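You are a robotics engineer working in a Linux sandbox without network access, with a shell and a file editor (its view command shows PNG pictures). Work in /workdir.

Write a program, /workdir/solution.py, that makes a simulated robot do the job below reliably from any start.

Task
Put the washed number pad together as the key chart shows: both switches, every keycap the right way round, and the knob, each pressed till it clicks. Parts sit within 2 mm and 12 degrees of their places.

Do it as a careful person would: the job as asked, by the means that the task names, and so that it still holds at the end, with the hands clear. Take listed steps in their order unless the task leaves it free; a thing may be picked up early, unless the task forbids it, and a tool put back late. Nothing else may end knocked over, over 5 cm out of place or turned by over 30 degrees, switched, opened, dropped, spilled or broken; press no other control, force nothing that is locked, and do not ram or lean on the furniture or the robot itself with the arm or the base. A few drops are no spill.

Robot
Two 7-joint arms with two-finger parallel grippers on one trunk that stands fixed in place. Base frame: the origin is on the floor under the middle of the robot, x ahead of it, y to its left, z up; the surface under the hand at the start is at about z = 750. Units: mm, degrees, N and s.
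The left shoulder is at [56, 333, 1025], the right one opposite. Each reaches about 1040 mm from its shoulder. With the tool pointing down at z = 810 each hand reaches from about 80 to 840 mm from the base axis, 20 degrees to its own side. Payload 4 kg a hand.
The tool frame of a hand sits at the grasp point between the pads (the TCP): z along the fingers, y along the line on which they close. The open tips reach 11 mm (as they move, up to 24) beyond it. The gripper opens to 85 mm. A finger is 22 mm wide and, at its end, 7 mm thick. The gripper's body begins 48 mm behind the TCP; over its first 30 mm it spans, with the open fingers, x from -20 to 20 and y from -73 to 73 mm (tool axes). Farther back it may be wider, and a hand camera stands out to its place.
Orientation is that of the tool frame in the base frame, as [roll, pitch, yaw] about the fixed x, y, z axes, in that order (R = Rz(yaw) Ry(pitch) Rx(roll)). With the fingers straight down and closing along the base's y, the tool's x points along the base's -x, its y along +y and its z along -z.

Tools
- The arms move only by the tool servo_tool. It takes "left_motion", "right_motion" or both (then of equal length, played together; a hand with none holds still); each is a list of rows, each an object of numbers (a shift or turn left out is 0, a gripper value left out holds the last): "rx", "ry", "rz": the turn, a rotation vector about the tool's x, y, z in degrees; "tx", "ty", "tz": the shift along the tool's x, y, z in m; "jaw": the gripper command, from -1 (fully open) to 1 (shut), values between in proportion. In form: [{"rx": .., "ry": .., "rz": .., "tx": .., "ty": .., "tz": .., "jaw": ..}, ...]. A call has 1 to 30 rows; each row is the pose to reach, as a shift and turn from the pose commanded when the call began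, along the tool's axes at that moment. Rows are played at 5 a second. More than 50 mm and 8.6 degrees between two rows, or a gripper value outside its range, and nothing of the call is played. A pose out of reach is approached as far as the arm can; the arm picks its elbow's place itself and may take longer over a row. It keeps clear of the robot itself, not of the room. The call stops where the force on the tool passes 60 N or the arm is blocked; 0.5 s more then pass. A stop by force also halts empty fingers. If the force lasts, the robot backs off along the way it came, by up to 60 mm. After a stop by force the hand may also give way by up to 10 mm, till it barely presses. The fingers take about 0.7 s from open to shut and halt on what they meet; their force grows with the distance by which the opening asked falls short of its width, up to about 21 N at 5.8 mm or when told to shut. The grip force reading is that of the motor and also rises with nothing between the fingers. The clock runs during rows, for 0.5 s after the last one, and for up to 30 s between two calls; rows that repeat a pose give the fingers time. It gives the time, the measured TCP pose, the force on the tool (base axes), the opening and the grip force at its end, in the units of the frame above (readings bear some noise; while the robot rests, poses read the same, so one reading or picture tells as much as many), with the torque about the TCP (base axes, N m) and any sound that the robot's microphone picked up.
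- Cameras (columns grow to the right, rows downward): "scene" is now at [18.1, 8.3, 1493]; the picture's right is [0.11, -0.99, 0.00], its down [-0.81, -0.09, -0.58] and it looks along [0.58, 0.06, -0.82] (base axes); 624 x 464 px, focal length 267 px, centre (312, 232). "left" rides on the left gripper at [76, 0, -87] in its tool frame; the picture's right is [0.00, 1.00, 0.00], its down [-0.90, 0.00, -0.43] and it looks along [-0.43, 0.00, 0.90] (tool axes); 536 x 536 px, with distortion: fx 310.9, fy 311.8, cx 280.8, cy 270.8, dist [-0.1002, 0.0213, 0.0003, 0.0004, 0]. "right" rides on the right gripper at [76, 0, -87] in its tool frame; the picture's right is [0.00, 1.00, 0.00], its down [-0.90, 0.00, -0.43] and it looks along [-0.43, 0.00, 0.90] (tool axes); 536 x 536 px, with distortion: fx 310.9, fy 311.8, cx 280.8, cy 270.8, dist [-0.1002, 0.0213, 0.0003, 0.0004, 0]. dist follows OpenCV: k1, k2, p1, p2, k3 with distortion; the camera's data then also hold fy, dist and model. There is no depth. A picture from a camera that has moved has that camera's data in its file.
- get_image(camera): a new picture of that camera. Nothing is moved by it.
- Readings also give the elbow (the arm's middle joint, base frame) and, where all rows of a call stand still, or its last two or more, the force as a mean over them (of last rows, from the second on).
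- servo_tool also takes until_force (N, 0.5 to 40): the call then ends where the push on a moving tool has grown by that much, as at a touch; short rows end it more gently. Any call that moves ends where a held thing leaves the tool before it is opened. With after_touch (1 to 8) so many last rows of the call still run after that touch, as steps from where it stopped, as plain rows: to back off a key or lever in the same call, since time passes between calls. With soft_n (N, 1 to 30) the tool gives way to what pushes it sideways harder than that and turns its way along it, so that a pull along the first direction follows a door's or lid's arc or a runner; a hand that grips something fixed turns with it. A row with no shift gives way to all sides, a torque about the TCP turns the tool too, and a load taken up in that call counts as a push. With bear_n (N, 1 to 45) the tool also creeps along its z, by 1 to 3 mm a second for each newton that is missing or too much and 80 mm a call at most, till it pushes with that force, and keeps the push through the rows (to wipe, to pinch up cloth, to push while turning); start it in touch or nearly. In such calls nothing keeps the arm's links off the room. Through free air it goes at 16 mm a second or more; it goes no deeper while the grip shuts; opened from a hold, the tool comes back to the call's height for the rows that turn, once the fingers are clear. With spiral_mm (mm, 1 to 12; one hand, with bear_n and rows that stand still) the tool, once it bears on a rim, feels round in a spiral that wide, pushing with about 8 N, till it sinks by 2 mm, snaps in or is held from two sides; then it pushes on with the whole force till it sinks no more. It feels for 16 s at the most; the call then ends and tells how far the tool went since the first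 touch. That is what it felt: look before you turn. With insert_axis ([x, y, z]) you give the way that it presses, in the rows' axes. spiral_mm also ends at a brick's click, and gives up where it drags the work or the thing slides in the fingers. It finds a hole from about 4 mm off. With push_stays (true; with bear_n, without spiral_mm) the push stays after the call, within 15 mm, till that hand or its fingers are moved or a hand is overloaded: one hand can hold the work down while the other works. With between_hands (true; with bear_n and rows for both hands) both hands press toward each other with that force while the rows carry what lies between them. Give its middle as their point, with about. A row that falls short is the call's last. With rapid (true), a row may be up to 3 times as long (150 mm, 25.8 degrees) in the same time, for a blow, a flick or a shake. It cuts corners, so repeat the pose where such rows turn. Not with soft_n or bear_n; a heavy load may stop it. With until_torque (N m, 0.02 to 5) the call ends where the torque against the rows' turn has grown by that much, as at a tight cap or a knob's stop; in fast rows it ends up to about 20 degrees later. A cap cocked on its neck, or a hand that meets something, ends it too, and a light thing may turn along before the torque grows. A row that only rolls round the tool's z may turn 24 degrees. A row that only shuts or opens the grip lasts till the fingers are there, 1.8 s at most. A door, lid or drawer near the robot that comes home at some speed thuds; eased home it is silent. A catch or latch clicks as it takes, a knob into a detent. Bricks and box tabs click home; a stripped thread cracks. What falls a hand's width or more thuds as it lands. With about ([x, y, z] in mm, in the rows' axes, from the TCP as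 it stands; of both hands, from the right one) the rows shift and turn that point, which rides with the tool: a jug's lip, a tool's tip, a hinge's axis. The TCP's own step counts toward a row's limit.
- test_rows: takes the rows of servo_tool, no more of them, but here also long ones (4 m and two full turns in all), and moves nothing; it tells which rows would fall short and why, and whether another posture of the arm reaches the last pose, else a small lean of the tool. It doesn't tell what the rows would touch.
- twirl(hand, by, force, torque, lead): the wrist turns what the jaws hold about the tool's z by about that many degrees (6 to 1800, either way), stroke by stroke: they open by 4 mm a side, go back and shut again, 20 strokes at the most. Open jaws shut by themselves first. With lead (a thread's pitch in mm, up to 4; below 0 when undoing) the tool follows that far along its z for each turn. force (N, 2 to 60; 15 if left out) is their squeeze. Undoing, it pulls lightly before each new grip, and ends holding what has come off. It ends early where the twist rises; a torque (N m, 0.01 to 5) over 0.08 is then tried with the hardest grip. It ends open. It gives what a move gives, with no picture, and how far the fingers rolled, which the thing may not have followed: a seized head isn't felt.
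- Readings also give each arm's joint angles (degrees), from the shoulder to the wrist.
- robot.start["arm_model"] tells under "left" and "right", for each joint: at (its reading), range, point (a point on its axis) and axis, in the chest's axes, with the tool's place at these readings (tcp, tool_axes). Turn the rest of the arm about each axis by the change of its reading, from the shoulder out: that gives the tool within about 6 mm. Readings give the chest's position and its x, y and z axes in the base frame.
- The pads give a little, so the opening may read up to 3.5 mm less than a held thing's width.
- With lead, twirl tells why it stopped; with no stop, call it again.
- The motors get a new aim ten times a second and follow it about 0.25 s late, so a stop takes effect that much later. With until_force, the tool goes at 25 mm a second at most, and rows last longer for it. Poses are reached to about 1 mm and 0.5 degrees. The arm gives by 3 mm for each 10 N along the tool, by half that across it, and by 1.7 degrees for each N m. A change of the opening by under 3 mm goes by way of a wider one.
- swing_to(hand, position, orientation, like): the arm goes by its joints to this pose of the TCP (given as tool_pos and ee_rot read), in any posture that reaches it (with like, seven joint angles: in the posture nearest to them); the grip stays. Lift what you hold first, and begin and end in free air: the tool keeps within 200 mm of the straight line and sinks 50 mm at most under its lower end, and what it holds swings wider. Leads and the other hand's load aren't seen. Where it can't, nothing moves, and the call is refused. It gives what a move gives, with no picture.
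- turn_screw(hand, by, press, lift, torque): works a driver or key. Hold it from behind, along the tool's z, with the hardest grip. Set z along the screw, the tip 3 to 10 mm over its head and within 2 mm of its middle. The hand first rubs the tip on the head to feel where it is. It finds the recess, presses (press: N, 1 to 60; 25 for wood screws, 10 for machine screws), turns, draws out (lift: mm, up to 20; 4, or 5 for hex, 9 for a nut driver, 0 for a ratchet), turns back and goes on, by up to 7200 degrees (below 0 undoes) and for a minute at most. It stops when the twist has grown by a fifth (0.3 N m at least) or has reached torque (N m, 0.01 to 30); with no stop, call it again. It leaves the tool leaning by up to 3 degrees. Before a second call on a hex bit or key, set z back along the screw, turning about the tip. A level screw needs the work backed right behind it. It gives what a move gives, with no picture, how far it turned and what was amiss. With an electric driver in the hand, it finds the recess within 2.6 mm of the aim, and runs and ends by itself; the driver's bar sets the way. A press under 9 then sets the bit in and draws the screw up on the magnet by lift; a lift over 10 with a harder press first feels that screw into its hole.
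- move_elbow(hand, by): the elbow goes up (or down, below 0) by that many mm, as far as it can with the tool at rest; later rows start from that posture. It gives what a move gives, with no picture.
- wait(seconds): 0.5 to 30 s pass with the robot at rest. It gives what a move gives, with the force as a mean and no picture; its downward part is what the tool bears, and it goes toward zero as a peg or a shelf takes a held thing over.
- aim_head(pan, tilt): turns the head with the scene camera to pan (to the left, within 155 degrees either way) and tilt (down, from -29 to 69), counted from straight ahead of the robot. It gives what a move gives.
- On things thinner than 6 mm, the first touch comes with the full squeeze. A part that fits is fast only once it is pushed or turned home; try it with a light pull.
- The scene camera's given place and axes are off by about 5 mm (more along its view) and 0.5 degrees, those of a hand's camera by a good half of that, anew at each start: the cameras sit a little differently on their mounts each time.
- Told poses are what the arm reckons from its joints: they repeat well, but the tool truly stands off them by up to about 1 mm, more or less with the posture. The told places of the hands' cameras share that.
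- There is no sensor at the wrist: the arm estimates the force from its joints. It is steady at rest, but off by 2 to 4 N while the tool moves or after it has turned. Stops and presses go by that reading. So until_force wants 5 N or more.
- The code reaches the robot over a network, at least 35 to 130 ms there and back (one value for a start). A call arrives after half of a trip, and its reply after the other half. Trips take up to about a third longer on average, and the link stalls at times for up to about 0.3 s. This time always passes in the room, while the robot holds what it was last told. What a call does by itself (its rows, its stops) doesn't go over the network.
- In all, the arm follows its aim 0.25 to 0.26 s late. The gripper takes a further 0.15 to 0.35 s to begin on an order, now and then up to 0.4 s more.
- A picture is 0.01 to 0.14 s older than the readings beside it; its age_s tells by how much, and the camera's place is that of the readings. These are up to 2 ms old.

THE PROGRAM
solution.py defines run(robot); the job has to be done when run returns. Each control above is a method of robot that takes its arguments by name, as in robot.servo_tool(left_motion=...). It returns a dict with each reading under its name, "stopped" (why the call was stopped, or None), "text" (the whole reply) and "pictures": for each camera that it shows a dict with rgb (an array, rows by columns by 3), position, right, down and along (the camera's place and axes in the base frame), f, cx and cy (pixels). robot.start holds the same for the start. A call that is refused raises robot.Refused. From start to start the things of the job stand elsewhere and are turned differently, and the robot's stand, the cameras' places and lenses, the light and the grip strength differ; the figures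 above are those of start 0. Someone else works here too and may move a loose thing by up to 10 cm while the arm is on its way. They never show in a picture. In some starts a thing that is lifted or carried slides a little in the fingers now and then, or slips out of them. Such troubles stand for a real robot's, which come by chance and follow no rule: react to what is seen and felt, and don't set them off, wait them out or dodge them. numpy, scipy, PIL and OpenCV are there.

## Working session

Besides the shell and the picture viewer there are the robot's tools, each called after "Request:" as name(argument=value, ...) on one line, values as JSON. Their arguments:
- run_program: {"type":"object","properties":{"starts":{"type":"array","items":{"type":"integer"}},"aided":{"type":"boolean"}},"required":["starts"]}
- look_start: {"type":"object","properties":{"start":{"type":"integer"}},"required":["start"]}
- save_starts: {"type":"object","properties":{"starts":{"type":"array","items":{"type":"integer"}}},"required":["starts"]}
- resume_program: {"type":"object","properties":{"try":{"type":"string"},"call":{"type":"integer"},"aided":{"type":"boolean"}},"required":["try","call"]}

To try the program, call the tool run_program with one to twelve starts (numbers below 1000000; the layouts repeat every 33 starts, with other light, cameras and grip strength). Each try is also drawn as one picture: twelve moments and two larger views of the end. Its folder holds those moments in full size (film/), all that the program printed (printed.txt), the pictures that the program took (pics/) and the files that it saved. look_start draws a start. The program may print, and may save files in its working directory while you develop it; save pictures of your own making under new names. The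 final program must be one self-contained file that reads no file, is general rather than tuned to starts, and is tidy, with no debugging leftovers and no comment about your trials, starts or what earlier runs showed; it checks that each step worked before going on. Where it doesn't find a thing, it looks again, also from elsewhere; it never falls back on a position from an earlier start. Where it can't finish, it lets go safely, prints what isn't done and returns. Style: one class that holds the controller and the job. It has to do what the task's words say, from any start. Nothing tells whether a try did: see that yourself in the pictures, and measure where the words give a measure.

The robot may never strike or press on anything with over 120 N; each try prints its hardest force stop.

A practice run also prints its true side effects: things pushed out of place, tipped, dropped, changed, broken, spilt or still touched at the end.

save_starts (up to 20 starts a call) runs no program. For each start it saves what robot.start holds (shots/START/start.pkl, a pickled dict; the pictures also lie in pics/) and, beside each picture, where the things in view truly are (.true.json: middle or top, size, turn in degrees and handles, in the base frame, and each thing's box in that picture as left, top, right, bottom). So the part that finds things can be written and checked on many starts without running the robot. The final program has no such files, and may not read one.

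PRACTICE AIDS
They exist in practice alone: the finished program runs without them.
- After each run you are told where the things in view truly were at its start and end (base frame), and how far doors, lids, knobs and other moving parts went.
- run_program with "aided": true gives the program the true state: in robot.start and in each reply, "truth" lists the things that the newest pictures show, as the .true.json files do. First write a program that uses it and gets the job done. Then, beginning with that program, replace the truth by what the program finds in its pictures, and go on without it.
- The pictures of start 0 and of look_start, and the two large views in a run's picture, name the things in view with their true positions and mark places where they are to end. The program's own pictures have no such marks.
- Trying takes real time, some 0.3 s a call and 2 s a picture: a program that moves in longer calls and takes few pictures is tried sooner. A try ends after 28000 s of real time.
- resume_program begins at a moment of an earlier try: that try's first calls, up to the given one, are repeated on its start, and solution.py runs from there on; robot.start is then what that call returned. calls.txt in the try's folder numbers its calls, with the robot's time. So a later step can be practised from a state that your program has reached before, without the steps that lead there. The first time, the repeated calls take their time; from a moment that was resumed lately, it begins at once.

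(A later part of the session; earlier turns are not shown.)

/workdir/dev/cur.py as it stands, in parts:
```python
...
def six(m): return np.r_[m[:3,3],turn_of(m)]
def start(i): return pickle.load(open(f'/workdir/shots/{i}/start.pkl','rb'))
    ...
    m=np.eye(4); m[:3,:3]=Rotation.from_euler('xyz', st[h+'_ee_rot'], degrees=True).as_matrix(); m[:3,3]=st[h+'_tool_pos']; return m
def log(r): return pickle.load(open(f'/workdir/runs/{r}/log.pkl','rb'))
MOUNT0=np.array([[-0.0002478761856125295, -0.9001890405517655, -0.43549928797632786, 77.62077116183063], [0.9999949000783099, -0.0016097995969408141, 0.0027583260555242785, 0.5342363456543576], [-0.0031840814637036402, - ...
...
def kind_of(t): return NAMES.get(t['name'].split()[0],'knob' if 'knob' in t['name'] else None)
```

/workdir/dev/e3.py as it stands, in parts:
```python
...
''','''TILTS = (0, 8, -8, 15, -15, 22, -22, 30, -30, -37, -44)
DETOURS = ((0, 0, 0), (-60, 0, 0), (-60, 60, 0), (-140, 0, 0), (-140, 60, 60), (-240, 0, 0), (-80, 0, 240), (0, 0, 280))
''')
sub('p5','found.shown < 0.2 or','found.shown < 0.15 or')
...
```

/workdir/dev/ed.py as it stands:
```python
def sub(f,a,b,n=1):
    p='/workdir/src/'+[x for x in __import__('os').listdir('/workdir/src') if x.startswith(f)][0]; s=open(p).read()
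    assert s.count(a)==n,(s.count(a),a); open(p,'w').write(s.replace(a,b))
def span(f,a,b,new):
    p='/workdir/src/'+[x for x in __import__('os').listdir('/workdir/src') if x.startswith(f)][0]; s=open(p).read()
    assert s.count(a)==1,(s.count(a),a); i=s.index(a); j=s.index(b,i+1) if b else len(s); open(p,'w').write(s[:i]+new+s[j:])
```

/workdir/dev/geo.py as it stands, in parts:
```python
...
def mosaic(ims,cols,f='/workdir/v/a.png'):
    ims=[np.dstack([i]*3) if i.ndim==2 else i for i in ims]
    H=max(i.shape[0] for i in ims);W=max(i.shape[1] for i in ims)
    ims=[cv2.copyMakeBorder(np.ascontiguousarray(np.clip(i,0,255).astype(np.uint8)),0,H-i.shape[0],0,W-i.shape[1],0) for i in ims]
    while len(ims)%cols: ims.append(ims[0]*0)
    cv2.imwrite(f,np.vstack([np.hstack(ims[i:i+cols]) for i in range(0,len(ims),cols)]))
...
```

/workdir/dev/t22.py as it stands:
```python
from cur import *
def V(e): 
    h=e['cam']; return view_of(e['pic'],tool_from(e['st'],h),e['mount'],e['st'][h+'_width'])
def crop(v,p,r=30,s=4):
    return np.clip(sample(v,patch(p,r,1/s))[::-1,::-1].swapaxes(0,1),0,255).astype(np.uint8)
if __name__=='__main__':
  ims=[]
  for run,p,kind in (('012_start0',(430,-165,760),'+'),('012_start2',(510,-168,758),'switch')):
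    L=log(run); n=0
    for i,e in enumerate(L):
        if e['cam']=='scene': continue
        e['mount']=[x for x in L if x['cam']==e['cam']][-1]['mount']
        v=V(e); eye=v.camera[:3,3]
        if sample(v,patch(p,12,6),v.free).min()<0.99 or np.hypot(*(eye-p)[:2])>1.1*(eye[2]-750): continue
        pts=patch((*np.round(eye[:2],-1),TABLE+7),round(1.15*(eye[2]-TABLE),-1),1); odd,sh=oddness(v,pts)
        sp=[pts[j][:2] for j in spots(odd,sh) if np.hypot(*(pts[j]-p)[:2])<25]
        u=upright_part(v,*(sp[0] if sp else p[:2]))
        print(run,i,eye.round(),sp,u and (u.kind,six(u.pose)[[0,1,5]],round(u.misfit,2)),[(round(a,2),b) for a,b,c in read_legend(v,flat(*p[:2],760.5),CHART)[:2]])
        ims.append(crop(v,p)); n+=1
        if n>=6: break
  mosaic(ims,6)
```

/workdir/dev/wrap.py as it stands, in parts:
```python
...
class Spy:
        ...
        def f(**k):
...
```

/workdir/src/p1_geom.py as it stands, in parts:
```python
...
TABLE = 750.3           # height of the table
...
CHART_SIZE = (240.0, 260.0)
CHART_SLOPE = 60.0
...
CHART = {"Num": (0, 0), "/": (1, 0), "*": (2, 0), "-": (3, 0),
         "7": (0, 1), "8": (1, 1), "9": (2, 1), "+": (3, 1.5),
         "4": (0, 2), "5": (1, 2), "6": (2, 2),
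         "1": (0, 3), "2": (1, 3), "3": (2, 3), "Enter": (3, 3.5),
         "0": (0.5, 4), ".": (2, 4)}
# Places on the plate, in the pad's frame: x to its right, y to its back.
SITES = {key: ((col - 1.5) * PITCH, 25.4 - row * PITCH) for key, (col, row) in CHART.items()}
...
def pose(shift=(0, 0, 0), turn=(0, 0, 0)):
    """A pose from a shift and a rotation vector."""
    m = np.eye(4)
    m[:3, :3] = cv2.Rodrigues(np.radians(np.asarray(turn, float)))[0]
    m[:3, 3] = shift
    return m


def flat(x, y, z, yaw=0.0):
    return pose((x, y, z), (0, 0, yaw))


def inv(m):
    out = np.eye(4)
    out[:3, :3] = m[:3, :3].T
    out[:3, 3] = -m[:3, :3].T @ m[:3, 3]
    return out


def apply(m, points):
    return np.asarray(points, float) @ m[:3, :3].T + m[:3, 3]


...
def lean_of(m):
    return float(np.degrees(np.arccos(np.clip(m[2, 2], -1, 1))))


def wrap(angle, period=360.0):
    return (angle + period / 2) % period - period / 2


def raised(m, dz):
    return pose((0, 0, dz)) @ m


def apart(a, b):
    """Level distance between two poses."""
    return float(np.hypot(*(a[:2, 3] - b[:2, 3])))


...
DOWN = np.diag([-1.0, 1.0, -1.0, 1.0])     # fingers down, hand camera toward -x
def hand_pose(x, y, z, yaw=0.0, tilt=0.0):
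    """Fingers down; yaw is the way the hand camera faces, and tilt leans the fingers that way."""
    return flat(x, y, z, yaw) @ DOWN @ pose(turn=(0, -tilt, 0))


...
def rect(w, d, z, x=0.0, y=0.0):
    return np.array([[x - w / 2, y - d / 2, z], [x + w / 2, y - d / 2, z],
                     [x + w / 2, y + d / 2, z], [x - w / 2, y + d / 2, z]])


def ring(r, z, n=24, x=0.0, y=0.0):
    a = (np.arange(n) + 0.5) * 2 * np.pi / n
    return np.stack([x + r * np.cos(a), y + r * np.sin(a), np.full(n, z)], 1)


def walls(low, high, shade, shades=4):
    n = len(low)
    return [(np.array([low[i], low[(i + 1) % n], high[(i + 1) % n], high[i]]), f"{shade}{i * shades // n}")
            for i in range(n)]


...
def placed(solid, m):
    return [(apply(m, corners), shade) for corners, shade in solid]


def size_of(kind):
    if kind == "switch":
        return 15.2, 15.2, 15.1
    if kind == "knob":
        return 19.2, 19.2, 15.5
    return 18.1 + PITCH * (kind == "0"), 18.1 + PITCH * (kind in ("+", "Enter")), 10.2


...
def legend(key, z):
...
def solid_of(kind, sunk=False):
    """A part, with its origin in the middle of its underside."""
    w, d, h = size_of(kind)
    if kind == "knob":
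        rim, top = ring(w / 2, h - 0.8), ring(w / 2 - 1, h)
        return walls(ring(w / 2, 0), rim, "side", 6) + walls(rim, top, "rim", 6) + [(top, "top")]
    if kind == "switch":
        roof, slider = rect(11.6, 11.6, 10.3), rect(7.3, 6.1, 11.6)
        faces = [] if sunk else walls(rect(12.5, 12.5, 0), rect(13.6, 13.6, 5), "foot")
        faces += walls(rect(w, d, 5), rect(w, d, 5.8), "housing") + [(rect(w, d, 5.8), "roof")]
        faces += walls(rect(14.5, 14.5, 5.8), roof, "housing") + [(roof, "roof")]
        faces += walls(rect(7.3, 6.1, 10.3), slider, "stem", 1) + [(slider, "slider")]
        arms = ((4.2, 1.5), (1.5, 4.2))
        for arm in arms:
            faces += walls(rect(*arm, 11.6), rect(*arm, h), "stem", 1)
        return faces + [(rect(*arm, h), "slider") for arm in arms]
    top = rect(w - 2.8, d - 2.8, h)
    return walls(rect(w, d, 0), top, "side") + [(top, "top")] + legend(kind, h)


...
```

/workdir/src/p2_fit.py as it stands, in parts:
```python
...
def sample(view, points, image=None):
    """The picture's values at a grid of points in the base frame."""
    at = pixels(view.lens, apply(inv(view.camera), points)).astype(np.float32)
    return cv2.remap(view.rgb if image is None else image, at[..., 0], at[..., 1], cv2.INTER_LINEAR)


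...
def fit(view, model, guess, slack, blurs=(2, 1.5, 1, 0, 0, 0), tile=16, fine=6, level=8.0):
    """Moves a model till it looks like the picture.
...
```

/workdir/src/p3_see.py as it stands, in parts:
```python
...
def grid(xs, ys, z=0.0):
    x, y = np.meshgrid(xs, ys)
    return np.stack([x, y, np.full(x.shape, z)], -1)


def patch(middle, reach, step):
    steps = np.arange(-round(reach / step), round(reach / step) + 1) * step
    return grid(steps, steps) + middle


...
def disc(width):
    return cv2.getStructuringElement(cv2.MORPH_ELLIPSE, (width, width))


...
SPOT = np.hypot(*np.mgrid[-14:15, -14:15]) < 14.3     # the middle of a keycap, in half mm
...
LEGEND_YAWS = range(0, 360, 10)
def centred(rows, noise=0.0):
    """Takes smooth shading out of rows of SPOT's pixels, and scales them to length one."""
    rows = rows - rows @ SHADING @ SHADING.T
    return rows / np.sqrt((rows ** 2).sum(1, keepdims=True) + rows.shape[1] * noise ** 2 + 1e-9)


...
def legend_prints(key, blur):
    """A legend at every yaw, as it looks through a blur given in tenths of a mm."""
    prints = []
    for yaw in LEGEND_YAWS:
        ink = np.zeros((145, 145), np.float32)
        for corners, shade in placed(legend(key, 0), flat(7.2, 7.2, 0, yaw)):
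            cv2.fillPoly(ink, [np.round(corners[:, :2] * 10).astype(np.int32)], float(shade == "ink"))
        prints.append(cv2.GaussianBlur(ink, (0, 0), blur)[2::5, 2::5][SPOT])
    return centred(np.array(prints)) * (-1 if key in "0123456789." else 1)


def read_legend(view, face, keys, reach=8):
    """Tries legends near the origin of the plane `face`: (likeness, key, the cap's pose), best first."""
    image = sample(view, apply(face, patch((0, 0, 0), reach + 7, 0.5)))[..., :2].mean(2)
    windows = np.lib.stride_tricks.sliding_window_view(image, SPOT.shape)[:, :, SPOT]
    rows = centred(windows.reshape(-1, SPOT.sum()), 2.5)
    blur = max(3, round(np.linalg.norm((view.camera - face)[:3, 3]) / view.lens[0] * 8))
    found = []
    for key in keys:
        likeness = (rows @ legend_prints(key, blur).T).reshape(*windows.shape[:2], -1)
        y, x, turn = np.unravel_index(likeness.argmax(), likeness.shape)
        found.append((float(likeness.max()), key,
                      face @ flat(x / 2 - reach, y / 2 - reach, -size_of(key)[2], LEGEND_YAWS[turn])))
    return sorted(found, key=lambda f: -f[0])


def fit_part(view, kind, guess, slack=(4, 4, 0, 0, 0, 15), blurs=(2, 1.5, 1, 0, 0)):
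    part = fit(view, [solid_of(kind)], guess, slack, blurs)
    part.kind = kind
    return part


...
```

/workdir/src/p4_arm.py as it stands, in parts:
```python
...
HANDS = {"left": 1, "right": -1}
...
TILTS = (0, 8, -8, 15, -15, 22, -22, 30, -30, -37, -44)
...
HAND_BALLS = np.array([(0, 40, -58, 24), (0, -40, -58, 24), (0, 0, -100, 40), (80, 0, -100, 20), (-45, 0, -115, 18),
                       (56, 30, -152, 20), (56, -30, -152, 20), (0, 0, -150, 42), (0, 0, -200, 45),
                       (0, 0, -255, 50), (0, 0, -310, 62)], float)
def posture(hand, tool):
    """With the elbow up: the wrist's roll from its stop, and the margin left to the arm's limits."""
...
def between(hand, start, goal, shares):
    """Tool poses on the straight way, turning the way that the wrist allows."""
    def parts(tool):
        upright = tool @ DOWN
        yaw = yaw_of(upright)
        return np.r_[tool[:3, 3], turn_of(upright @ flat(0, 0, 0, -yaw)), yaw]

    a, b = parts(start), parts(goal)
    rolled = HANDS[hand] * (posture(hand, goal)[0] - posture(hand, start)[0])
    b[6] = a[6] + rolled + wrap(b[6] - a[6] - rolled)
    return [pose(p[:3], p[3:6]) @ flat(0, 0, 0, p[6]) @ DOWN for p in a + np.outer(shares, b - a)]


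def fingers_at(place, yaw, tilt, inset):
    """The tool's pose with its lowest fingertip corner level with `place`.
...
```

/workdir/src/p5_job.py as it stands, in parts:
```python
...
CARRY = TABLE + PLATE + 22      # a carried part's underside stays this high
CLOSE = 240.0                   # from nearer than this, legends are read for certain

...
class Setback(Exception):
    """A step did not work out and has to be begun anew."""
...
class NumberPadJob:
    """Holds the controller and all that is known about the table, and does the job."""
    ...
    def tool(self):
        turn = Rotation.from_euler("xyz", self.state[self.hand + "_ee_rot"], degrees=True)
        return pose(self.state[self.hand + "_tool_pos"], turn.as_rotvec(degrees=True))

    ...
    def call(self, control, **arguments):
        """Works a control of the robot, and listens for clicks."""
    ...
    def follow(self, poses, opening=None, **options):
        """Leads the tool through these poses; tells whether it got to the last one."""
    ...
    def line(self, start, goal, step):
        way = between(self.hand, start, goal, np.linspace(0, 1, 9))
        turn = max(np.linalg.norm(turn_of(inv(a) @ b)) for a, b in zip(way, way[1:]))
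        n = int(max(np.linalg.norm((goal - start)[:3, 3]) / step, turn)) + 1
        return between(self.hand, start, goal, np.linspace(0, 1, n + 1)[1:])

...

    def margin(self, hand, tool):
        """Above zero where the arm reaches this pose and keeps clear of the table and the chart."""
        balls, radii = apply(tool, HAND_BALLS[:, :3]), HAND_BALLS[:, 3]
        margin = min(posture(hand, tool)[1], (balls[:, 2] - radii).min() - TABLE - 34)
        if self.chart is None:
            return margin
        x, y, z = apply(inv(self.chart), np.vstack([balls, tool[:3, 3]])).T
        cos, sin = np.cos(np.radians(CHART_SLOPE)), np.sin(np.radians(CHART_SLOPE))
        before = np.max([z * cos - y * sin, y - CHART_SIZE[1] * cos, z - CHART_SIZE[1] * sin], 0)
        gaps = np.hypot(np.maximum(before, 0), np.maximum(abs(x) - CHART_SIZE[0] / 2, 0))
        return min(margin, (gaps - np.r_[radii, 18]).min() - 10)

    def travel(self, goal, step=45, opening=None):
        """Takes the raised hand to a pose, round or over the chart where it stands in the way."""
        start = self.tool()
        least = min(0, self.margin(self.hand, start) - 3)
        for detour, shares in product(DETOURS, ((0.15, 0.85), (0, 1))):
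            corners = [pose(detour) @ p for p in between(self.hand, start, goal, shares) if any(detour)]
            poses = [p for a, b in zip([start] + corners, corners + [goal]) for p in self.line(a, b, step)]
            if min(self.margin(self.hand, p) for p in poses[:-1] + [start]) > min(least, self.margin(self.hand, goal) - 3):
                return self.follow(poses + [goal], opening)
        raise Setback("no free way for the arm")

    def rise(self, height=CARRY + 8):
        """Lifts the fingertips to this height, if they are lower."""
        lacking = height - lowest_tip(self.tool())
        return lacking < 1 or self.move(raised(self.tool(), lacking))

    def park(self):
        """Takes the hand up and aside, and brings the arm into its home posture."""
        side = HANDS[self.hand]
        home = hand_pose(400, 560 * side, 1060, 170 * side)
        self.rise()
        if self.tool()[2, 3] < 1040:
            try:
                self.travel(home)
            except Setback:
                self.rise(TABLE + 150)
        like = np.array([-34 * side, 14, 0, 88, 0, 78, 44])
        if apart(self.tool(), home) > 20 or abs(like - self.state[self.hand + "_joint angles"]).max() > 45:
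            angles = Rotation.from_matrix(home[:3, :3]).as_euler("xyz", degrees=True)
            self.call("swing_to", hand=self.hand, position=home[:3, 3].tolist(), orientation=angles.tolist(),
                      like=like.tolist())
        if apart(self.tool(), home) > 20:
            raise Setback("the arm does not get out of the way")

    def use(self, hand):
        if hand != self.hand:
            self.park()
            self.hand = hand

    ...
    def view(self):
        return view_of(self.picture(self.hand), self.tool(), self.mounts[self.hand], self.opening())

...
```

```bash
cd /workdir/dev; cat > t32.py <<'E'
from t22 import *
import os
C=[]
for d in sorted(glob.glob('/workdir/runs/01[4-9]_*')):
    if not os.path.exists(d+'/log.pkl'): continue
    for e in pickle.load(open(d+'/log.pkl','rb')):
        if e.get('kind') in CHART and ('face' in e or 'guess' in e):
            k=e['kind']; face=e['face'] if 'face' in e else e['guess']@flat(0,0,10.2); v=V(e)
            t=[t for t in e['truth'] or [] if kind_of(t)==k]
            C.append(dict(run=d[-11:],tag=e['tag'],kind=k,what='sits' if 'face' in e else 'held',face=face,truth=t and t[0],
               img=sample(v,apply(face,patch((0,0,0),13,0.5))),free=sample(v,apply(face,patch((0,0,0),13,0.5)),v.free),blur=max(3, round(np.linalg.norm((v.camera - face)[:3, 3]) / v.lens[0] * 8))))
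pickle.dump(C,open('sits.pkl','wb')); print(len(C))
E
python3 t32.py; cat > t33.py <<'E'
from t22 import *
C=pickle.load(open('sits.pkl','rb'))
def lk(c,mode,keys):
    im=c['img'][...,:2].mean(2); out={}
    for key in keys:
        image=im
        if mode:
            dark=key in '0123456789.'
            ground=cv2.morphologyEx(cv2.GaussianBlur(im,(0,0),.7),cv2.MORPH_CLOSE if dark else cv2.MORPH_OPEN,disc(mode))
            image=100*im/(ground+10) if dark else im-ground
        w=np.lib.stride_tricks.sliding_window_view(image[4:-4,4:-4],SPOT.shape)[:,:,SPOT]
        out[key]=(centred(w.reshape(-1,SPOT.sum()),2.5)@legend_prints(key,c['blur']).T).reshape(17,17,-1)
    return out
for mode in (0,7):
    R=[]
    for c in C:
        l=lk(c,mode,[c['kind']])[c['kind']]
        near=l[5:12,5:12][...,[35,0,1]].max(); y,x,t=np.unravel_index(l.argmax(),l.shape)
        R.append((near,l.max(),x/2-4,y/2-4,t*10,c))
    R.sort(key=lambda r:r[0]); print(mode,np.percentile([r[0] for r in R],[1,2,5,10,50]))
    if mode:
      for r in R[:24]: c=r[5]; print(c['run'],c['tag'],c['what'],c['kind'],np.array(r[:5]),c['truth'] and c['truth']['tilt'])
      mosaic([cv2.resize(np.clip(r[5]['img'],0,255).astype(np.uint8)[::-1,:,::-1],None,fx=2.4,fy=2.4) for r in R[:24]],8)
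E
python3 t33.py
```

```text
486
0 [0.54 0.58 0.68 0.74 0.88]
7 [0.77 0.8  0.83 0.84 0.91]
/019_start9 467 sits 6 [  0.2    0.49  -4.     0.5  270.  ] 53
/019_start9 351 sits 3 [ 0.2   0.47  4.    4.   90.  ] 32
/019_start7 232 sits Num [0.73 0.73 1.   0.5  0.  ] 0
/019_start1 395 held Num [0.75 0.75 0.   0.   0.  ] 1
/019_start1 242 held Enter [0.76 0.76 0.   0.5  0.  ] []
/019_start1 246 held Enter [ 0.77  0.77 -0.5   0.    0.  ] []
/019_start7 226 held Num [0.78 0.78 1.   0.   0.  ] 1
019_start12 368 held Enter [0.79 0.79 0.   0.   0.  ] []
019_start10 402 held Num [ 0.79  0.79  0.5  -1.    0.  ] 1
/019_start1 399 held Num [0.8 0.8 0.  0.  0. ] 1
019_start10 408 sits Num [0.8 0.8 0.  0.  0. ] 0
019_start12 364 held Enter [0.8 0.8 0.  0.5 0. ] []
019_start10 286 held * [ 0.81  0.81  0.5  -0.5   0.  ] 2
/019_start3 127 held Enter [0.81 0.81 0.   0.   0.  ] []
/019_start9 122 held Enter [ 0.81  0.81  0.   -0.5   0.  ] 0
/019_start9 363 held Num [0.82 0.82 0.5  0.   0.  ] 1
/019_start4 348 sits * [ 0.82  0.82 -0.5   0.    0.  ] 0
019_start15 175 sits * [ 0.82  0.82  0.    0.   10.  ] 0
/019_start1 248 sits Enter [  0.82   0.82   0.     0.   350.  ] []
/019_start5 329 held Enter [ 0.82  0.82  0.   -0.5   0.  ] []
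/019_start1 401 sits Num [0.82 0.82 0.   0.   0.  ] 0
019_start10 129 held Enter [0.82 0.82 0.   0.   0.  ] []
/019_start5 379 sits / [0.82 0.82 0.5  0.   0.  ] 0
/019_start7 321 held * [ 0.82  0.82 -1.    0.    0.  ] 1
```

View /workdir/v/a.png

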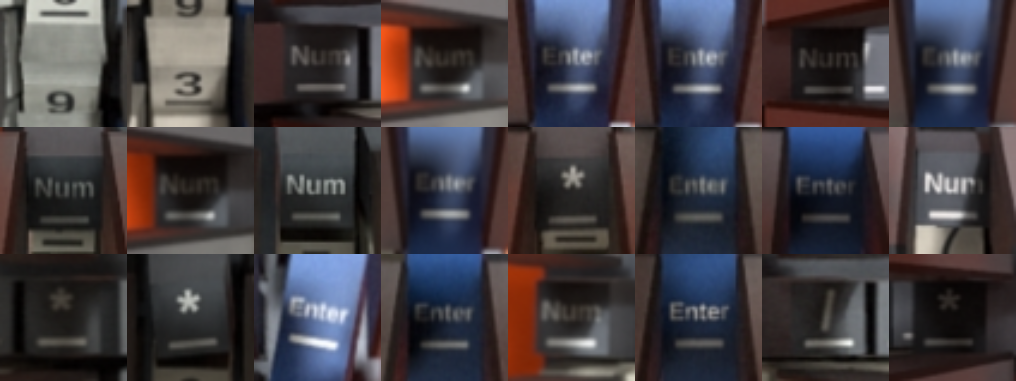

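```bash
cd /workdir/dev; sed -i '/^for mode in/,$d' t33.py; cat > t34.py <<'E'
from t33 import *
R=[]
for c in C:
    l={k:v.max() for k,v in lk(c,7,CHART).items()}; own=l.pop(c['kind']); o=max(l,key=l.get); R.append((own-l[o],c['kind'],o,own))
R.sort(); print([(round(float(a),3),b,c,round(float(d),2)) for a,b,c,d in R[:16]])
E
python3 t34.py; cat bench.py
```

```text
[(-0.111, '6', 'Num', 0.49), (-0.088, '3', '.', 0.47), (0.016, 'Enter', '-', 0.77), (0.023, '6', '5', 0.86), (0.028, 'Enter', '-', 0.79), (0.031, '6', '5', 0.86), (0.032, '6', '5', 0.83), (0.035, '8', '6', 0.88), (0.043, 'Enter', '-', 0.76), (0.047, '6', '8', 0.91), (0.047, '8', '6', 0.9), (0.048, '8', '6', 0.9), (0.05, '8', '6', 0.88), (0.05, '5', '6', 0.85), (0.05, '8', '3', 0.89), (0.052, '8', '6', 0.92)]
from t22 import *
from multiprocessing import Pool
cv2.setNumThreads(1)
B=pickle.load(open(sys.argv[1] if len(sys.argv)>1 else 'bench.pkl','rb'))
def work(n):
    e=B[n]; v=V(e); job=NumberPadJob(SimpleNamespace(start={})); job.pad=e['pad']; job.chart=e['chart']
    t=time.process_time(); job.take_in(v); t=time.process_time()-t; o=[]
    for p in job.loose:
        near=[x for x in e['things'] if np.hypot(*(np.array(x['centre'][:2])-p.pose[:2,3]))<14]
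        tr=near[0] if near else None; k=tr and kind_of(tr)
        err=np.hypot(*(np.array(tr['centre'][:2])-p.pose[:2,3])) if tr else 0
        ye=abs(wrap(yaw_of(p.pose)-tr['yaw'],{'switch':180,'knob':1}.get(k,360))) if tr else 0
        c=getattr(p,'colours',{})
        o.append(dict(n=n,name=e['name'],true=k,kind=p.kind,err=err,ye=ye,d=p.distance,misfit=getattr(p,'misfit',9),like=getattr(p,'likeness',0),xy=p.pose[:2,3],col=c,im=crop(v,(*p.pose[:2,3],757),24,3)[...,::-1]))
    return o,t
if __name__=='__main__':
    with Pool(2) as P: R=P.map(work,range(len(B)))
    print('cpu/pic',np.mean([t for o,t in R])); R=[x for o,t in R for x in o]; pickle.dump(R,open('bench_out.pkl','wb'))
    bad=[x for x in R if x['true']!=x['kind'] or x['kind'] and (x['err']>(2.2 if x['d']<300 else 4) or x['ye']>8 and (x['d']<300 or x['kind']!='switch'))]
    print('spots',len(R),'real',sum(bool(x['true']) for x in R),'none',sum(not x['true'] for x in R),'bad',len(bad))
    ims=[]
    for x in bad[:60]:
        im=x['im'].copy(); s=f"{x['true']}>{x['kind']} {x['misfit']:.2f}"; 
        cv2.putText(im,s,(1,11),0,0.4,(255,255,255),1); cv2.putText(im,f"#{x['n']} d{x['d']:.0f} e{x['err']:.1f} y{x['ye']:.0f}",(1,140),0,0.38,(255,255,255),1); ims.append(im)
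    if ims: mosaic(ims,10)
```

```bash
cd /workdir/dev; cp -r ../src ../src_bak1; python3 - <<'E'
from ed import *
span('p3','def read_legend(','def fit_part(','''def read_legend(view, face, keys, reach=8):
    """Tries legends near the origin of the plane `face`: (likeness, key, the cap's pose), best first."""
    image = sample(view, apply(face, patch((0, 0, 0), reach + 7, 0.5)))[..., :2].mean(2)
    blur = max(3, round(np.linalg.norm((view.camera - face)[:3, 3]) / view.lens[0] * 8))
    light, dark = (cv2.morphologyEx(cv2.GaussianBlur(image, (0, 0), 0.7), way, disc(max(blur | 1, 7)))
                   for way in (cv2.MORPH_CLOSE, cv2.MORPH_OPEN))
    inks = [np.lib.stride_tricks.sliding_window_view(ink, SPOT.shape)[:, :, SPOT]
            for ink in (image - dark, -100 * image / (light + 10))]
    inks, found = [centred(ink.reshape(-1, SPOT.sum()), 2.5) for ink in inks], []
    for key in keys:
        likeness = (inks[key in PALE_KEYS] @ legend_prints(key, blur).T).reshape(4 * reach + 1, 4 * reach + 1, -1)
        y, x, turn = np.unravel_index(likeness.argmax(), likeness.shape)
        found.append((float(likeness.max()), key,
                      face @ flat(x / 2 - reach, y / 2 - reach, -size_of(key)[2], LEGEND_YAWS[turn])))
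    return sorted(found, key=lambda f: -f[0])


''')
sub('p3',''' * (-1 if key in "0123456789." else 1)''','')
sub('p1','''# Places on the plate''','''PALE_KEYS = set("0123456789.")
# Places on the plate''')
E
time python3 bench.py
```

```text
cpu/pic 0.9808179593675216
spots 616 real 429 none 187 bad 9
real	1m0.792s
user	1m56.024s
sys	0m1.077s
```

View /workdir/v/a.png

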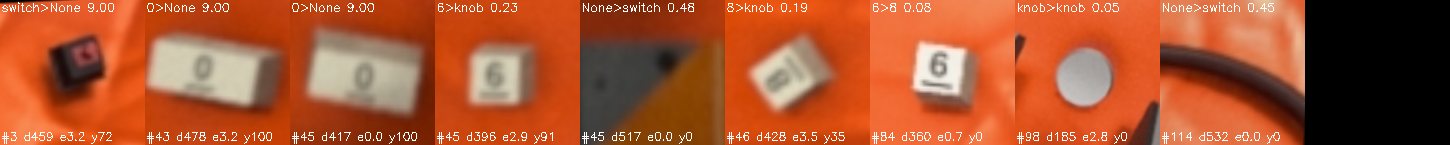

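```bash
cd /workdir/dev; python3 - <<'E'
from ed import *
sub('p3','disc(max(blur | 1, 7))','disc(2 * blur + 1)')
E
python3 bench.py; python3 - <<'E'
import pickle
R=pickle.load(open('bench_out.pkl','rb'))
print([(x['true'],x['kind'],round(x['d']),round(x['misfit'],2)) for x in R if x['true']!=x['kind']])
import numpy as np
print(np.percentile([x['like'] for x in R if x['like']],[0,1,5,20,50]))
E
```

```text
cpu/pic 1.0362760087777778
spots 616 real 429 none 187 bad 6
[('switch', None, 459, 9), ('1', '3', 413, 0.08), (None, 'switch', 517, 0.48), ('6', '8', 360, 0.08), (None, 'switch', 532, 0.45)]
[0.72238469 0.78113074 0.84137383 0.87371647 0.91165757]
```

```bash
cd /workdir/dev; cat > t35.py <<'E'
from t22 import *
import os
C=[]
for d in sorted(glob.glob('/workdir/runs/019_*')):
    L=pickle.load(open(d+'/log.pkl','rb')); n=0
    for i,e in enumerate(L):
        if e['cam']=='scene' or i<9 or not e['truth'] or e['st'][e['cam']+'_width']<20 or 'face' in e or 'guess' in e: continue
        v=V(e); pad=e['pad']; t=[t for t in e['truth'] if t['name']=='number pad']
        if not t or np.hypot(*(t[0]['centre'][:2]-pad[:2,3]))>5: continue
        if sample(v,apply(pad,grid(np.linspace(-46,46,5),np.linspace(-68,68,7),10)),v.free).mean()<0.9: continue
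        eye=v.camera[:3,3]
        if np.hypot(*(eye-pad[:3,3])[:2])>0.8*(eye[2]-770): continue
        # strays by the latest truth of each kind
        last={}
        for f in L[:i+1]:
            for t in f['truth'] or []: last[kind_of(t)]=t
        st=[(k,t['centre'],t['tilt']) for k,t in last.items() if k in CHART and (k,k) not in e['done'] and t['centre'][2]>765]
        C.append({a:e[a] for a in('pic','cam','st','mount','pad','done','chart')}|dict(name=f'{d[-2:]}:{i}',strays=st)); n+=1
    print(d,n,[(c['name'],round(V(c).camera[2,3]-766),len(c['done']),[s[0] for s in c['strays']]) for c in C[len(C)-n:]][::3])
pickle.dump(C,open('onpad.pkl','wb'))
E
python3 t35.py | cut -c14-330
```

```text
/019_start1 4 [('t1:76', 271, 17, []), ('t1:107', 270, 17, [])]
/019_start10 1 [('10:12', 279, 1, [])]
/019_start12 2 [('12:12', 285, 1, [])]
/019_start15 4 [('15:84', 276, 18, ['5']), ('15:117', 277, 18, ['5'])]
/019_start3 4 [('t3:11', 159, 1, []), ('t3:95', 266, 18, [])]
/019_start4 4 [('t4:82', 279, 18, ['9']), ('t4:113', 279, 18, ['9'])]
/019_start5 4 [('t5:77', 282, 17, []), ('t5:125', 282, 18, [])]
/019_start6 2 [('t6:79', 279, 18, [])]
/019_start7 7 [('t7:83', 275, 18, ['6']), ('t7:90', 184, 18, ['6']), ('t7:116', 275, 18, ['6'])]
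/019_start9 7 [('t9:13', 276, 1, []), ('t9:91', 269, 16, ['9', '3', '6']), ('t9:121', 282, 16, ['9', '3', '6'])]
```

```bash
cd /workdir/dev; python3 - <<'E'
from ed import *
# ---- geometry
sub('p1','''        return walls(ring(w / 2, 0), rim, "side", 6) + walls(rim, top, "rim", 6) + [(top, "top")]''',
'''        faces = [(ring(w / 2, 0)[::-1], "under"), (ring(3.3, 0)[::-1], "socket")]
        return faces + walls(ring(w / 2, 0), rim, "side", 6) + walls(rim, top, "rim", 6) + [(top, "top")]''')
sub('p1','''        roof, slider = rect(11.6, 11.6, 10.3), rect(7.3, 6.1, 11.6)
        faces = [] if sunk else walls(rect(12.5, 12.5, 0), rect(13.6, 13.6, 5), "foot")
''','''        foot, roof, slider = rect(12.5, 12.5, 0), rect(11.6, 11.6, 10.3), rect(7.3, 6.1, 11.6)
        faces = [(foot[::-1], "under"), *walls(foot, rect(13.6, 13.6, 5), "foot"), (rect(w, d, 5)[::-1], "under")]
        faces = [] if sunk else faces
''')
sub('p1','''    return walls(rect(w, d, 0), top, "side") + [(top, "top")] + legend(kind, h)
''','''    faces = [(rect(w, d, 0)[::-1], "under"), (rect(4.3, 4.3, 0)[::-1], "socket")]
    return faces + walls(rect(w, d, 0), top, "side") + [(top, "top")] + legend(kind, h)


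def corners_of(kind, place):
    return apply(place, np.vstack([corners for corners, _ in solid_of(kind)]))


def resting(kind, attitude):
    """The pose of a part in this attitude, with its middle over the origin and its lowest corner level with it."""
    middle = apply(attitude, (0, 0, size_of(kind)[2] / 2))
    return flat(*-middle[:2], -corners_of(kind, attitude)[:, 2].min()) @ attitude
''')
open('/workdir/src/p3_see.py','a').write('''

def lying_part(views, point, kind):
    """The way, upright or toppled, in which a part of this kind best explains what lies near a point."""
    def fitted(rest, place, view, blurs, tile):
        solid = placed(solid_of(kind), rest)
        if kind == "switch" and (inv(place @ rest) @ view.camera)[2, 3] < 0:
            solid = solid[::-1]
        return fit(view, [solid], place, (4, 4, 0, 0, 0, 15), blurs, tile, 4)

    found = []
    for lean in {"switch": (0, 78, 112, 180), "knob": (0, 90, 180)}.get(kind, (0, 98, 180)):
        for spin in (0, 90, 180, 270) if lean == 98 else [0]:
            rest = resting(kind, pose(turn=(lean, 0, 0)) @ flat(0, 0, 0, spin))
            for yaw in range(0, 360 if lean % 180 else 180, 30):
                fits = [fitted(rest, flat(*point[:2], TABLE, yaw), views[0], (3, 2, 1.5, 1, 0), 16)]
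                for view in views[1:]:
                    fits.append(fitted(rest, fits[-1].pose, view, (1.5, 1, 0), 16))
                found.append(SimpleNamespace(kind=kind, pose=fits[-1].pose @ rest, distance=np.inf, fits=fits, lean=lean,
                                             misfit=np.mean([f.misfit for f in fits])))
    return min(found, key=lambda part: part.misfit)
''')
# ---- chart safety
sub('p5','''        """Above zero where the arm reaches this pose and keeps clear of the table and the chart."""''',
'''        """Above zero where the arm reaches this pose, clear of the table and before, over or left of the chart."""''')
sub('p5','''        before = np.max([z * cos - y * sin, y - CHART_SIZE[1] * cos, z - CHART_SIZE[1] * sin], 0)
        gaps = np.hypot(np.maximum(before, 0), np.maximum(abs(x) - CHART_SIZE[0] / 2, 0))''',
'''        before = np.maximum(z * cos - y * sin, z - CHART_SIZE[1] * sin)
        gaps = np.hypot(np.maximum(before, 0), np.maximum(-x - CHART_SIZE[0] / 2, 0))''')
span('p5','    def travel(self','    def rise(self','''    def way(self, start, goal, step):
        """Poses that lead from start to goal, round or over the chart where it stands between them."""
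        least = min(0, self.margin(self.hand, start) - 3, self.margin(self.hand, goal) - 3)
        for detour, shares in product(DETOURS, ((0.15, 0.85), (0, 1), (0, 0.5), (0.5, 1))):
            corners = [pose(detour) @ p for p in between(self.hand, start, goal, shares) if any(detour)]
            poses = [p for a, b in zip([start] + corners, corners + [goal]) for p in self.line(a, b, step)]
            if all(self.margin(self.hand, p) > least for p in poses):
                return poses
        raise Setback("no free way for the arm")

    def travel(self, goal, step=45, opening=None):
        return self.follow(self.way(self.tool(), goal, step) + [goal], opening)

''')
E
cat > t36.py <<'E'
from t22 import *
rng=np.random.default_rng(0); bad=0; n=0; t0=time.time()
for s in (1,3,5,6,7,9,12):
    e=log(f'019_start{s}')[12]; job=NumberPadJob(SimpleNamespace(start={})); job.pad=e['pad']; job.chart=e['chart']
    for job.hand,side in HANDS.items():
        def rnd():
            for _ in range(3000):
                p=job.pad[:2,3]+rng.uniform(-1,1,2)*(170,330); k=rng.integers(7)
                if k==0 and _==0: return hand_pose(400,560*side,1060,170*side)
                d=rng.choice([200,290])
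                t=hand_pose(*p,750,rng.uniform(0,360),rng.uniform(-40,20))@pose((0.15*d-76,0,87-d)) if k<3 else fingers_at(np.r_[p,797],rng.uniform(0,360),rng.choice(TILTS),5)
                if job.margin(job.hand,t)>0: return t
        for i in range(40):
            a,b=rnd(),rnd(); n+=1
            try: job.way(a,b,45)
            except Setback:
                bad+=1
                if bad<12:
                    l=job.line(a,b,45); print(s,job.hand,six(a@DOWN).round(),six(b@DOWN).round(),round(min(job.margin(job.hand,p) for p in l)),round(min(posture(job.hand,p)[1] for p in l)))
print(bad,n,time.time()-t0)
E
python3 t36.py
```

```text
5 left [ 400.  560. 1060.    0.    0.  170.] [623.  -5. 822. -61.   9. 152.] -20 -20
5 right [ 427. -278.  923.  -36.    1.  172.] [ 401. -477.  904.   46.    7. -157.] -5 -5
7 right [ 685. -148.  822.   59.   13. -145.] [ 400. -560. 1060.   -0.   -0. -170.] -11 -6
7 right [ 400. -560. 1060.   -0.   -0. -170.] [ 548.  -28.  822.   66.    2. -163.] -19 -19
9 right [ 400. -560. 1060.   -0.   -0. -170.] [ 482. -110.  894.   54.    3. -166.] -6 -6
12 left [ 400.  560. 1060.    0.    0.  170.] [ 369. -296.  808.  -49.   16.  138.] -22 -22
6 560 3.401236057281494
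```

```bash
cd /workdir/dev; python3 - <<'E'
from ed import *
sub('p5','''        for detour, shares in product(DETOURS, ((0.15, 0.85), (0, 1), (0, 0.5), (0.5, 1))):
            corners = [pose(detour) @ p for p in between(self.hand, start, goal, shares) if any(detour)]
''','''        for plumb, detour, shares in product((False, True), DETOURS, ((0.15, 0.85), (0, 1), (0, 0.5), (0.5, 1))):
            corners = [pose(detour) @ (hand_pose(*p[:3, 3], 180) if plumb else p)
                       for p in between(self.hand, start, goal, shares) if any(detour)]
''')
E
python3 t36.py
```

```text
5 left [ 400.  560. 1060.    0.    0.  170.] [623.  -5. 822. -61.   9. 152.] -20 -20
7 right [ 685. -148.  822.   59.   13. -145.] [ 400. -560. 1060.   -0.   -0. -170.] -11 -6
12 left [ 400.  560. 1060.    0.    0.  170.] [ 369. -296.  808.  -49.   16.  138.] -22 -22
3 560 3.7362849712371826
```

```bash
cd /workdir/dev; python3 - <<'E'
from ed import *
sub('p4','''DETOURS = ((0, 0, 0), (-60, 0, 0), (-60, 60, 0), (-140, 0, 0), (-140, 60, 60), (-240, 0, 0), (-80, 0, 240), (0, 0, 280))''',
'''DETOURS = ((0, 0, 0), (-60, 0, 0), (-60, 60, 0), (-140, 0, 0), (-140, 60, 60), (-240, 0, 0),
           (-80, 0, 240), (0, 0, 280), (0, 120, 0), (0, -120, 0))''')
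E
python3 t36.py; python3 - <<'E'
import sys; sys.path.insert(0,'.')
from t22 import *
g=pose((623,-5,822),(-61,9,152))@inv(DOWN)
for p in between('left',hand_pose(400,560,1060,170),g,np.linspace(0,1,8)): print(np.round(posture('left',p)),round(lean_of(p@DOWN)),end=';')
E
```

```text
5 left [ 400.  560. 1060.    0.    0.  170.] [623.  -5. 822. -61.   9. 152.] -20 -20
7 right [ 685. -148.  822.   59.   13. -145.] [ 400. -560. 1060.   -0.   -0. -170.] -11 -6
2 560 3.8734242916107178
[136.  34.] 0;[194.  46.] 6;[252.  34.] 12;[311.  19.] 19;[12.  2.] 25;[ 97. -12.] 31;[266.  -9.] 37;[329.   1.] 44;
```

```bash
cd /workdir/dev; python3 - <<'E'
from ed import *
sub('p4','''    a, b = parts(start), parts(goal)
    rolled = HANDS[hand] * (posture(hand, goal)[0] - posture(hand, start)[0])
    b[6] = a[6] + rolled + wrap(b[6] - a[6] - rolled)
    return [pose(p[:3], p[3:6]) @ flat(0, 0, 0, p[6]) @ DOWN for p in a + np.outer(shares, b - a)]
''','''    def poses(turn, at):
        return [pose(p[:3], p[3:6]) @ flat(0, 0, 0, p[6]) @ DOWN for p in a + np.outer(at, np.r_[(b - a)[:6], turn])]

    def passes_stop(turn):
        return abs(np.diff([posture(hand, tool)[0] for tool in poses(turn, np.linspace(0, 1, 9))])).max() > 180

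    a, b = parts(start), parts(goal)
    short = wrap(b[6] - a[6])
    return poses(min((short, short - np.copysign(360, short)), key=passes_stop), shares)
''')
sub('p4',''',
           (-80, 0, 240), (0, 0, 280), (0, 120, 0), (0, -120, 0))''',''', (-80, 0, 240), (0, 0, 280))''')
E
python3 t36.py
```

```text
5 left [ 400.  560. 1060.    0.    0.  170.] [623.  -5. 822. -61.   9. 152.] -14 -14
7 right [ 685. -148.  822.   59.   13. -145.] [ 400. -560. 1060.   -0.   -0. -170.] -11 -6
12 left [ 400.  560. 1060.    0.    0.  170.] [ 369. -296.  808.  -49.   16.  138.] -22 -22
3 560 7.385573863983154
```

```bash
cd /workdir/dev; cp ../src_bak1/p4_arm.py ../src/p4_arm.py; python3 - <<'E'
from ed import *
span('p5','    def margin(self','    def rise(self','''    def clearance(self, tool):
        """Above zero where the hand is clear of the table, and before, over or left of the chart."""
        balls, radii = apply(tool, HAND_BALLS[:, :3]), HAND_BALLS[:, 3]
        above = (balls[:, 2] - radii).min() - TABLE - 34
        if self.chart is None:
            return above
        x, y, z = apply(inv(self.chart), np.vstack([balls, tool[:3, 3]])).T
        cos, sin = np.cos(np.radians(CHART_SLOPE)), np.sin(np.radians(CHART_SLOPE))
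        before = np.maximum(z * cos - y * sin, z - CHART_SIZE[1] * sin)
        gaps = np.hypot(np.maximum(before, 0), np.maximum(-x - CHART_SIZE[0] / 2, 0))
        return min(above, (gaps - np.r_[radii, 18]).min() - 10)

    def margin(self, hand, tool, lift=0.0):
        """Above zero where the hand can take this pose, also when it is lifted from there."""
        return min(min(posture(hand, p)[1], self.clearance(p)) for p in (raised(tool, dz) for dz in {0.0, lift}))

    def way(self, start, goal, step):
        """Poses that lead from start to goal, round or over the chart where it stands between them."""
        least = min(0, self.margin(self.hand, start) - 3, self.margin(self.hand, goal) - 3)
        for strain, detour, shares in product((0, 25), DETOURS, ((0.15, 0.85), (0, 1), (0, 0.5), (0.5, 1))):
            corners = [pose(detour) @ p for p in between(self.hand, start, goal, shares) if any(detour)]
            poses = [p for a, b in zip([start] + corners, corners + [goal]) for p in self.line(a, b, step)]
            if all(min(posture(self.hand, p)[1] + strain, self.clearance(p)) > least for p in poses):
                return poses
        raise Setback("no free way for the arm")

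    def travel(self, goal, step=45, opening=None):
        return self.follow(self.way(self.tool(), goal, step) + [goal], opening)

''')
span('p5','    def park(self','    def use(self','''    def park(self):
        """Takes the hand up and aside, and brings the arm into its home posture."""
        side = HANDS[self.hand]
        home = hand_pose(400, 560 * side, 1060, 170 * side)
        self.rise()
        for _ in range(3):
            if self.tool()[2, 3] < ALOFT:
                self.travel(home)
        if self.tool()[2, 3] < ALOFT:
            raise Setback("the arm does not get out of the way")
        like = np.array([-34 * side, 14, 0, 88, 0, 78, 44])
        if apart(self.tool(), home) > 20 or abs(like - self.state[self.hand + "_joint angles"]).max() > 45:
            angles = Rotation.from_matrix(home[:3, :3]).as_euler("xyz", degrees=True)
            self.call("swing_to", hand=self.hand, position=home[:3, 3].tolist(), orientation=angles.tolist(),
                      like=like.tolist())
        if apart(self.tool(), home) > 20:
            raise Setback("the arm does not get out of the way")

''')
sub('p5','''CLOSE = 240.0 ''','''ALOFT = TABLE + 290             # from this height up, a hand passes over everything
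CLOSE = 240.0 ''')
E
python3 t36.py; python3 - <<'E'
import pickle
z=[min(pickle.load(open(f'/workdir/shots/{i}/start.pkl','rb'))[h+'_tool_pos'][2] for h in('left','right')) for i in range(33)]; print(min(z),max(z))
E
```

```text
0 560 3.542670488357544
989.8 1087.6
```

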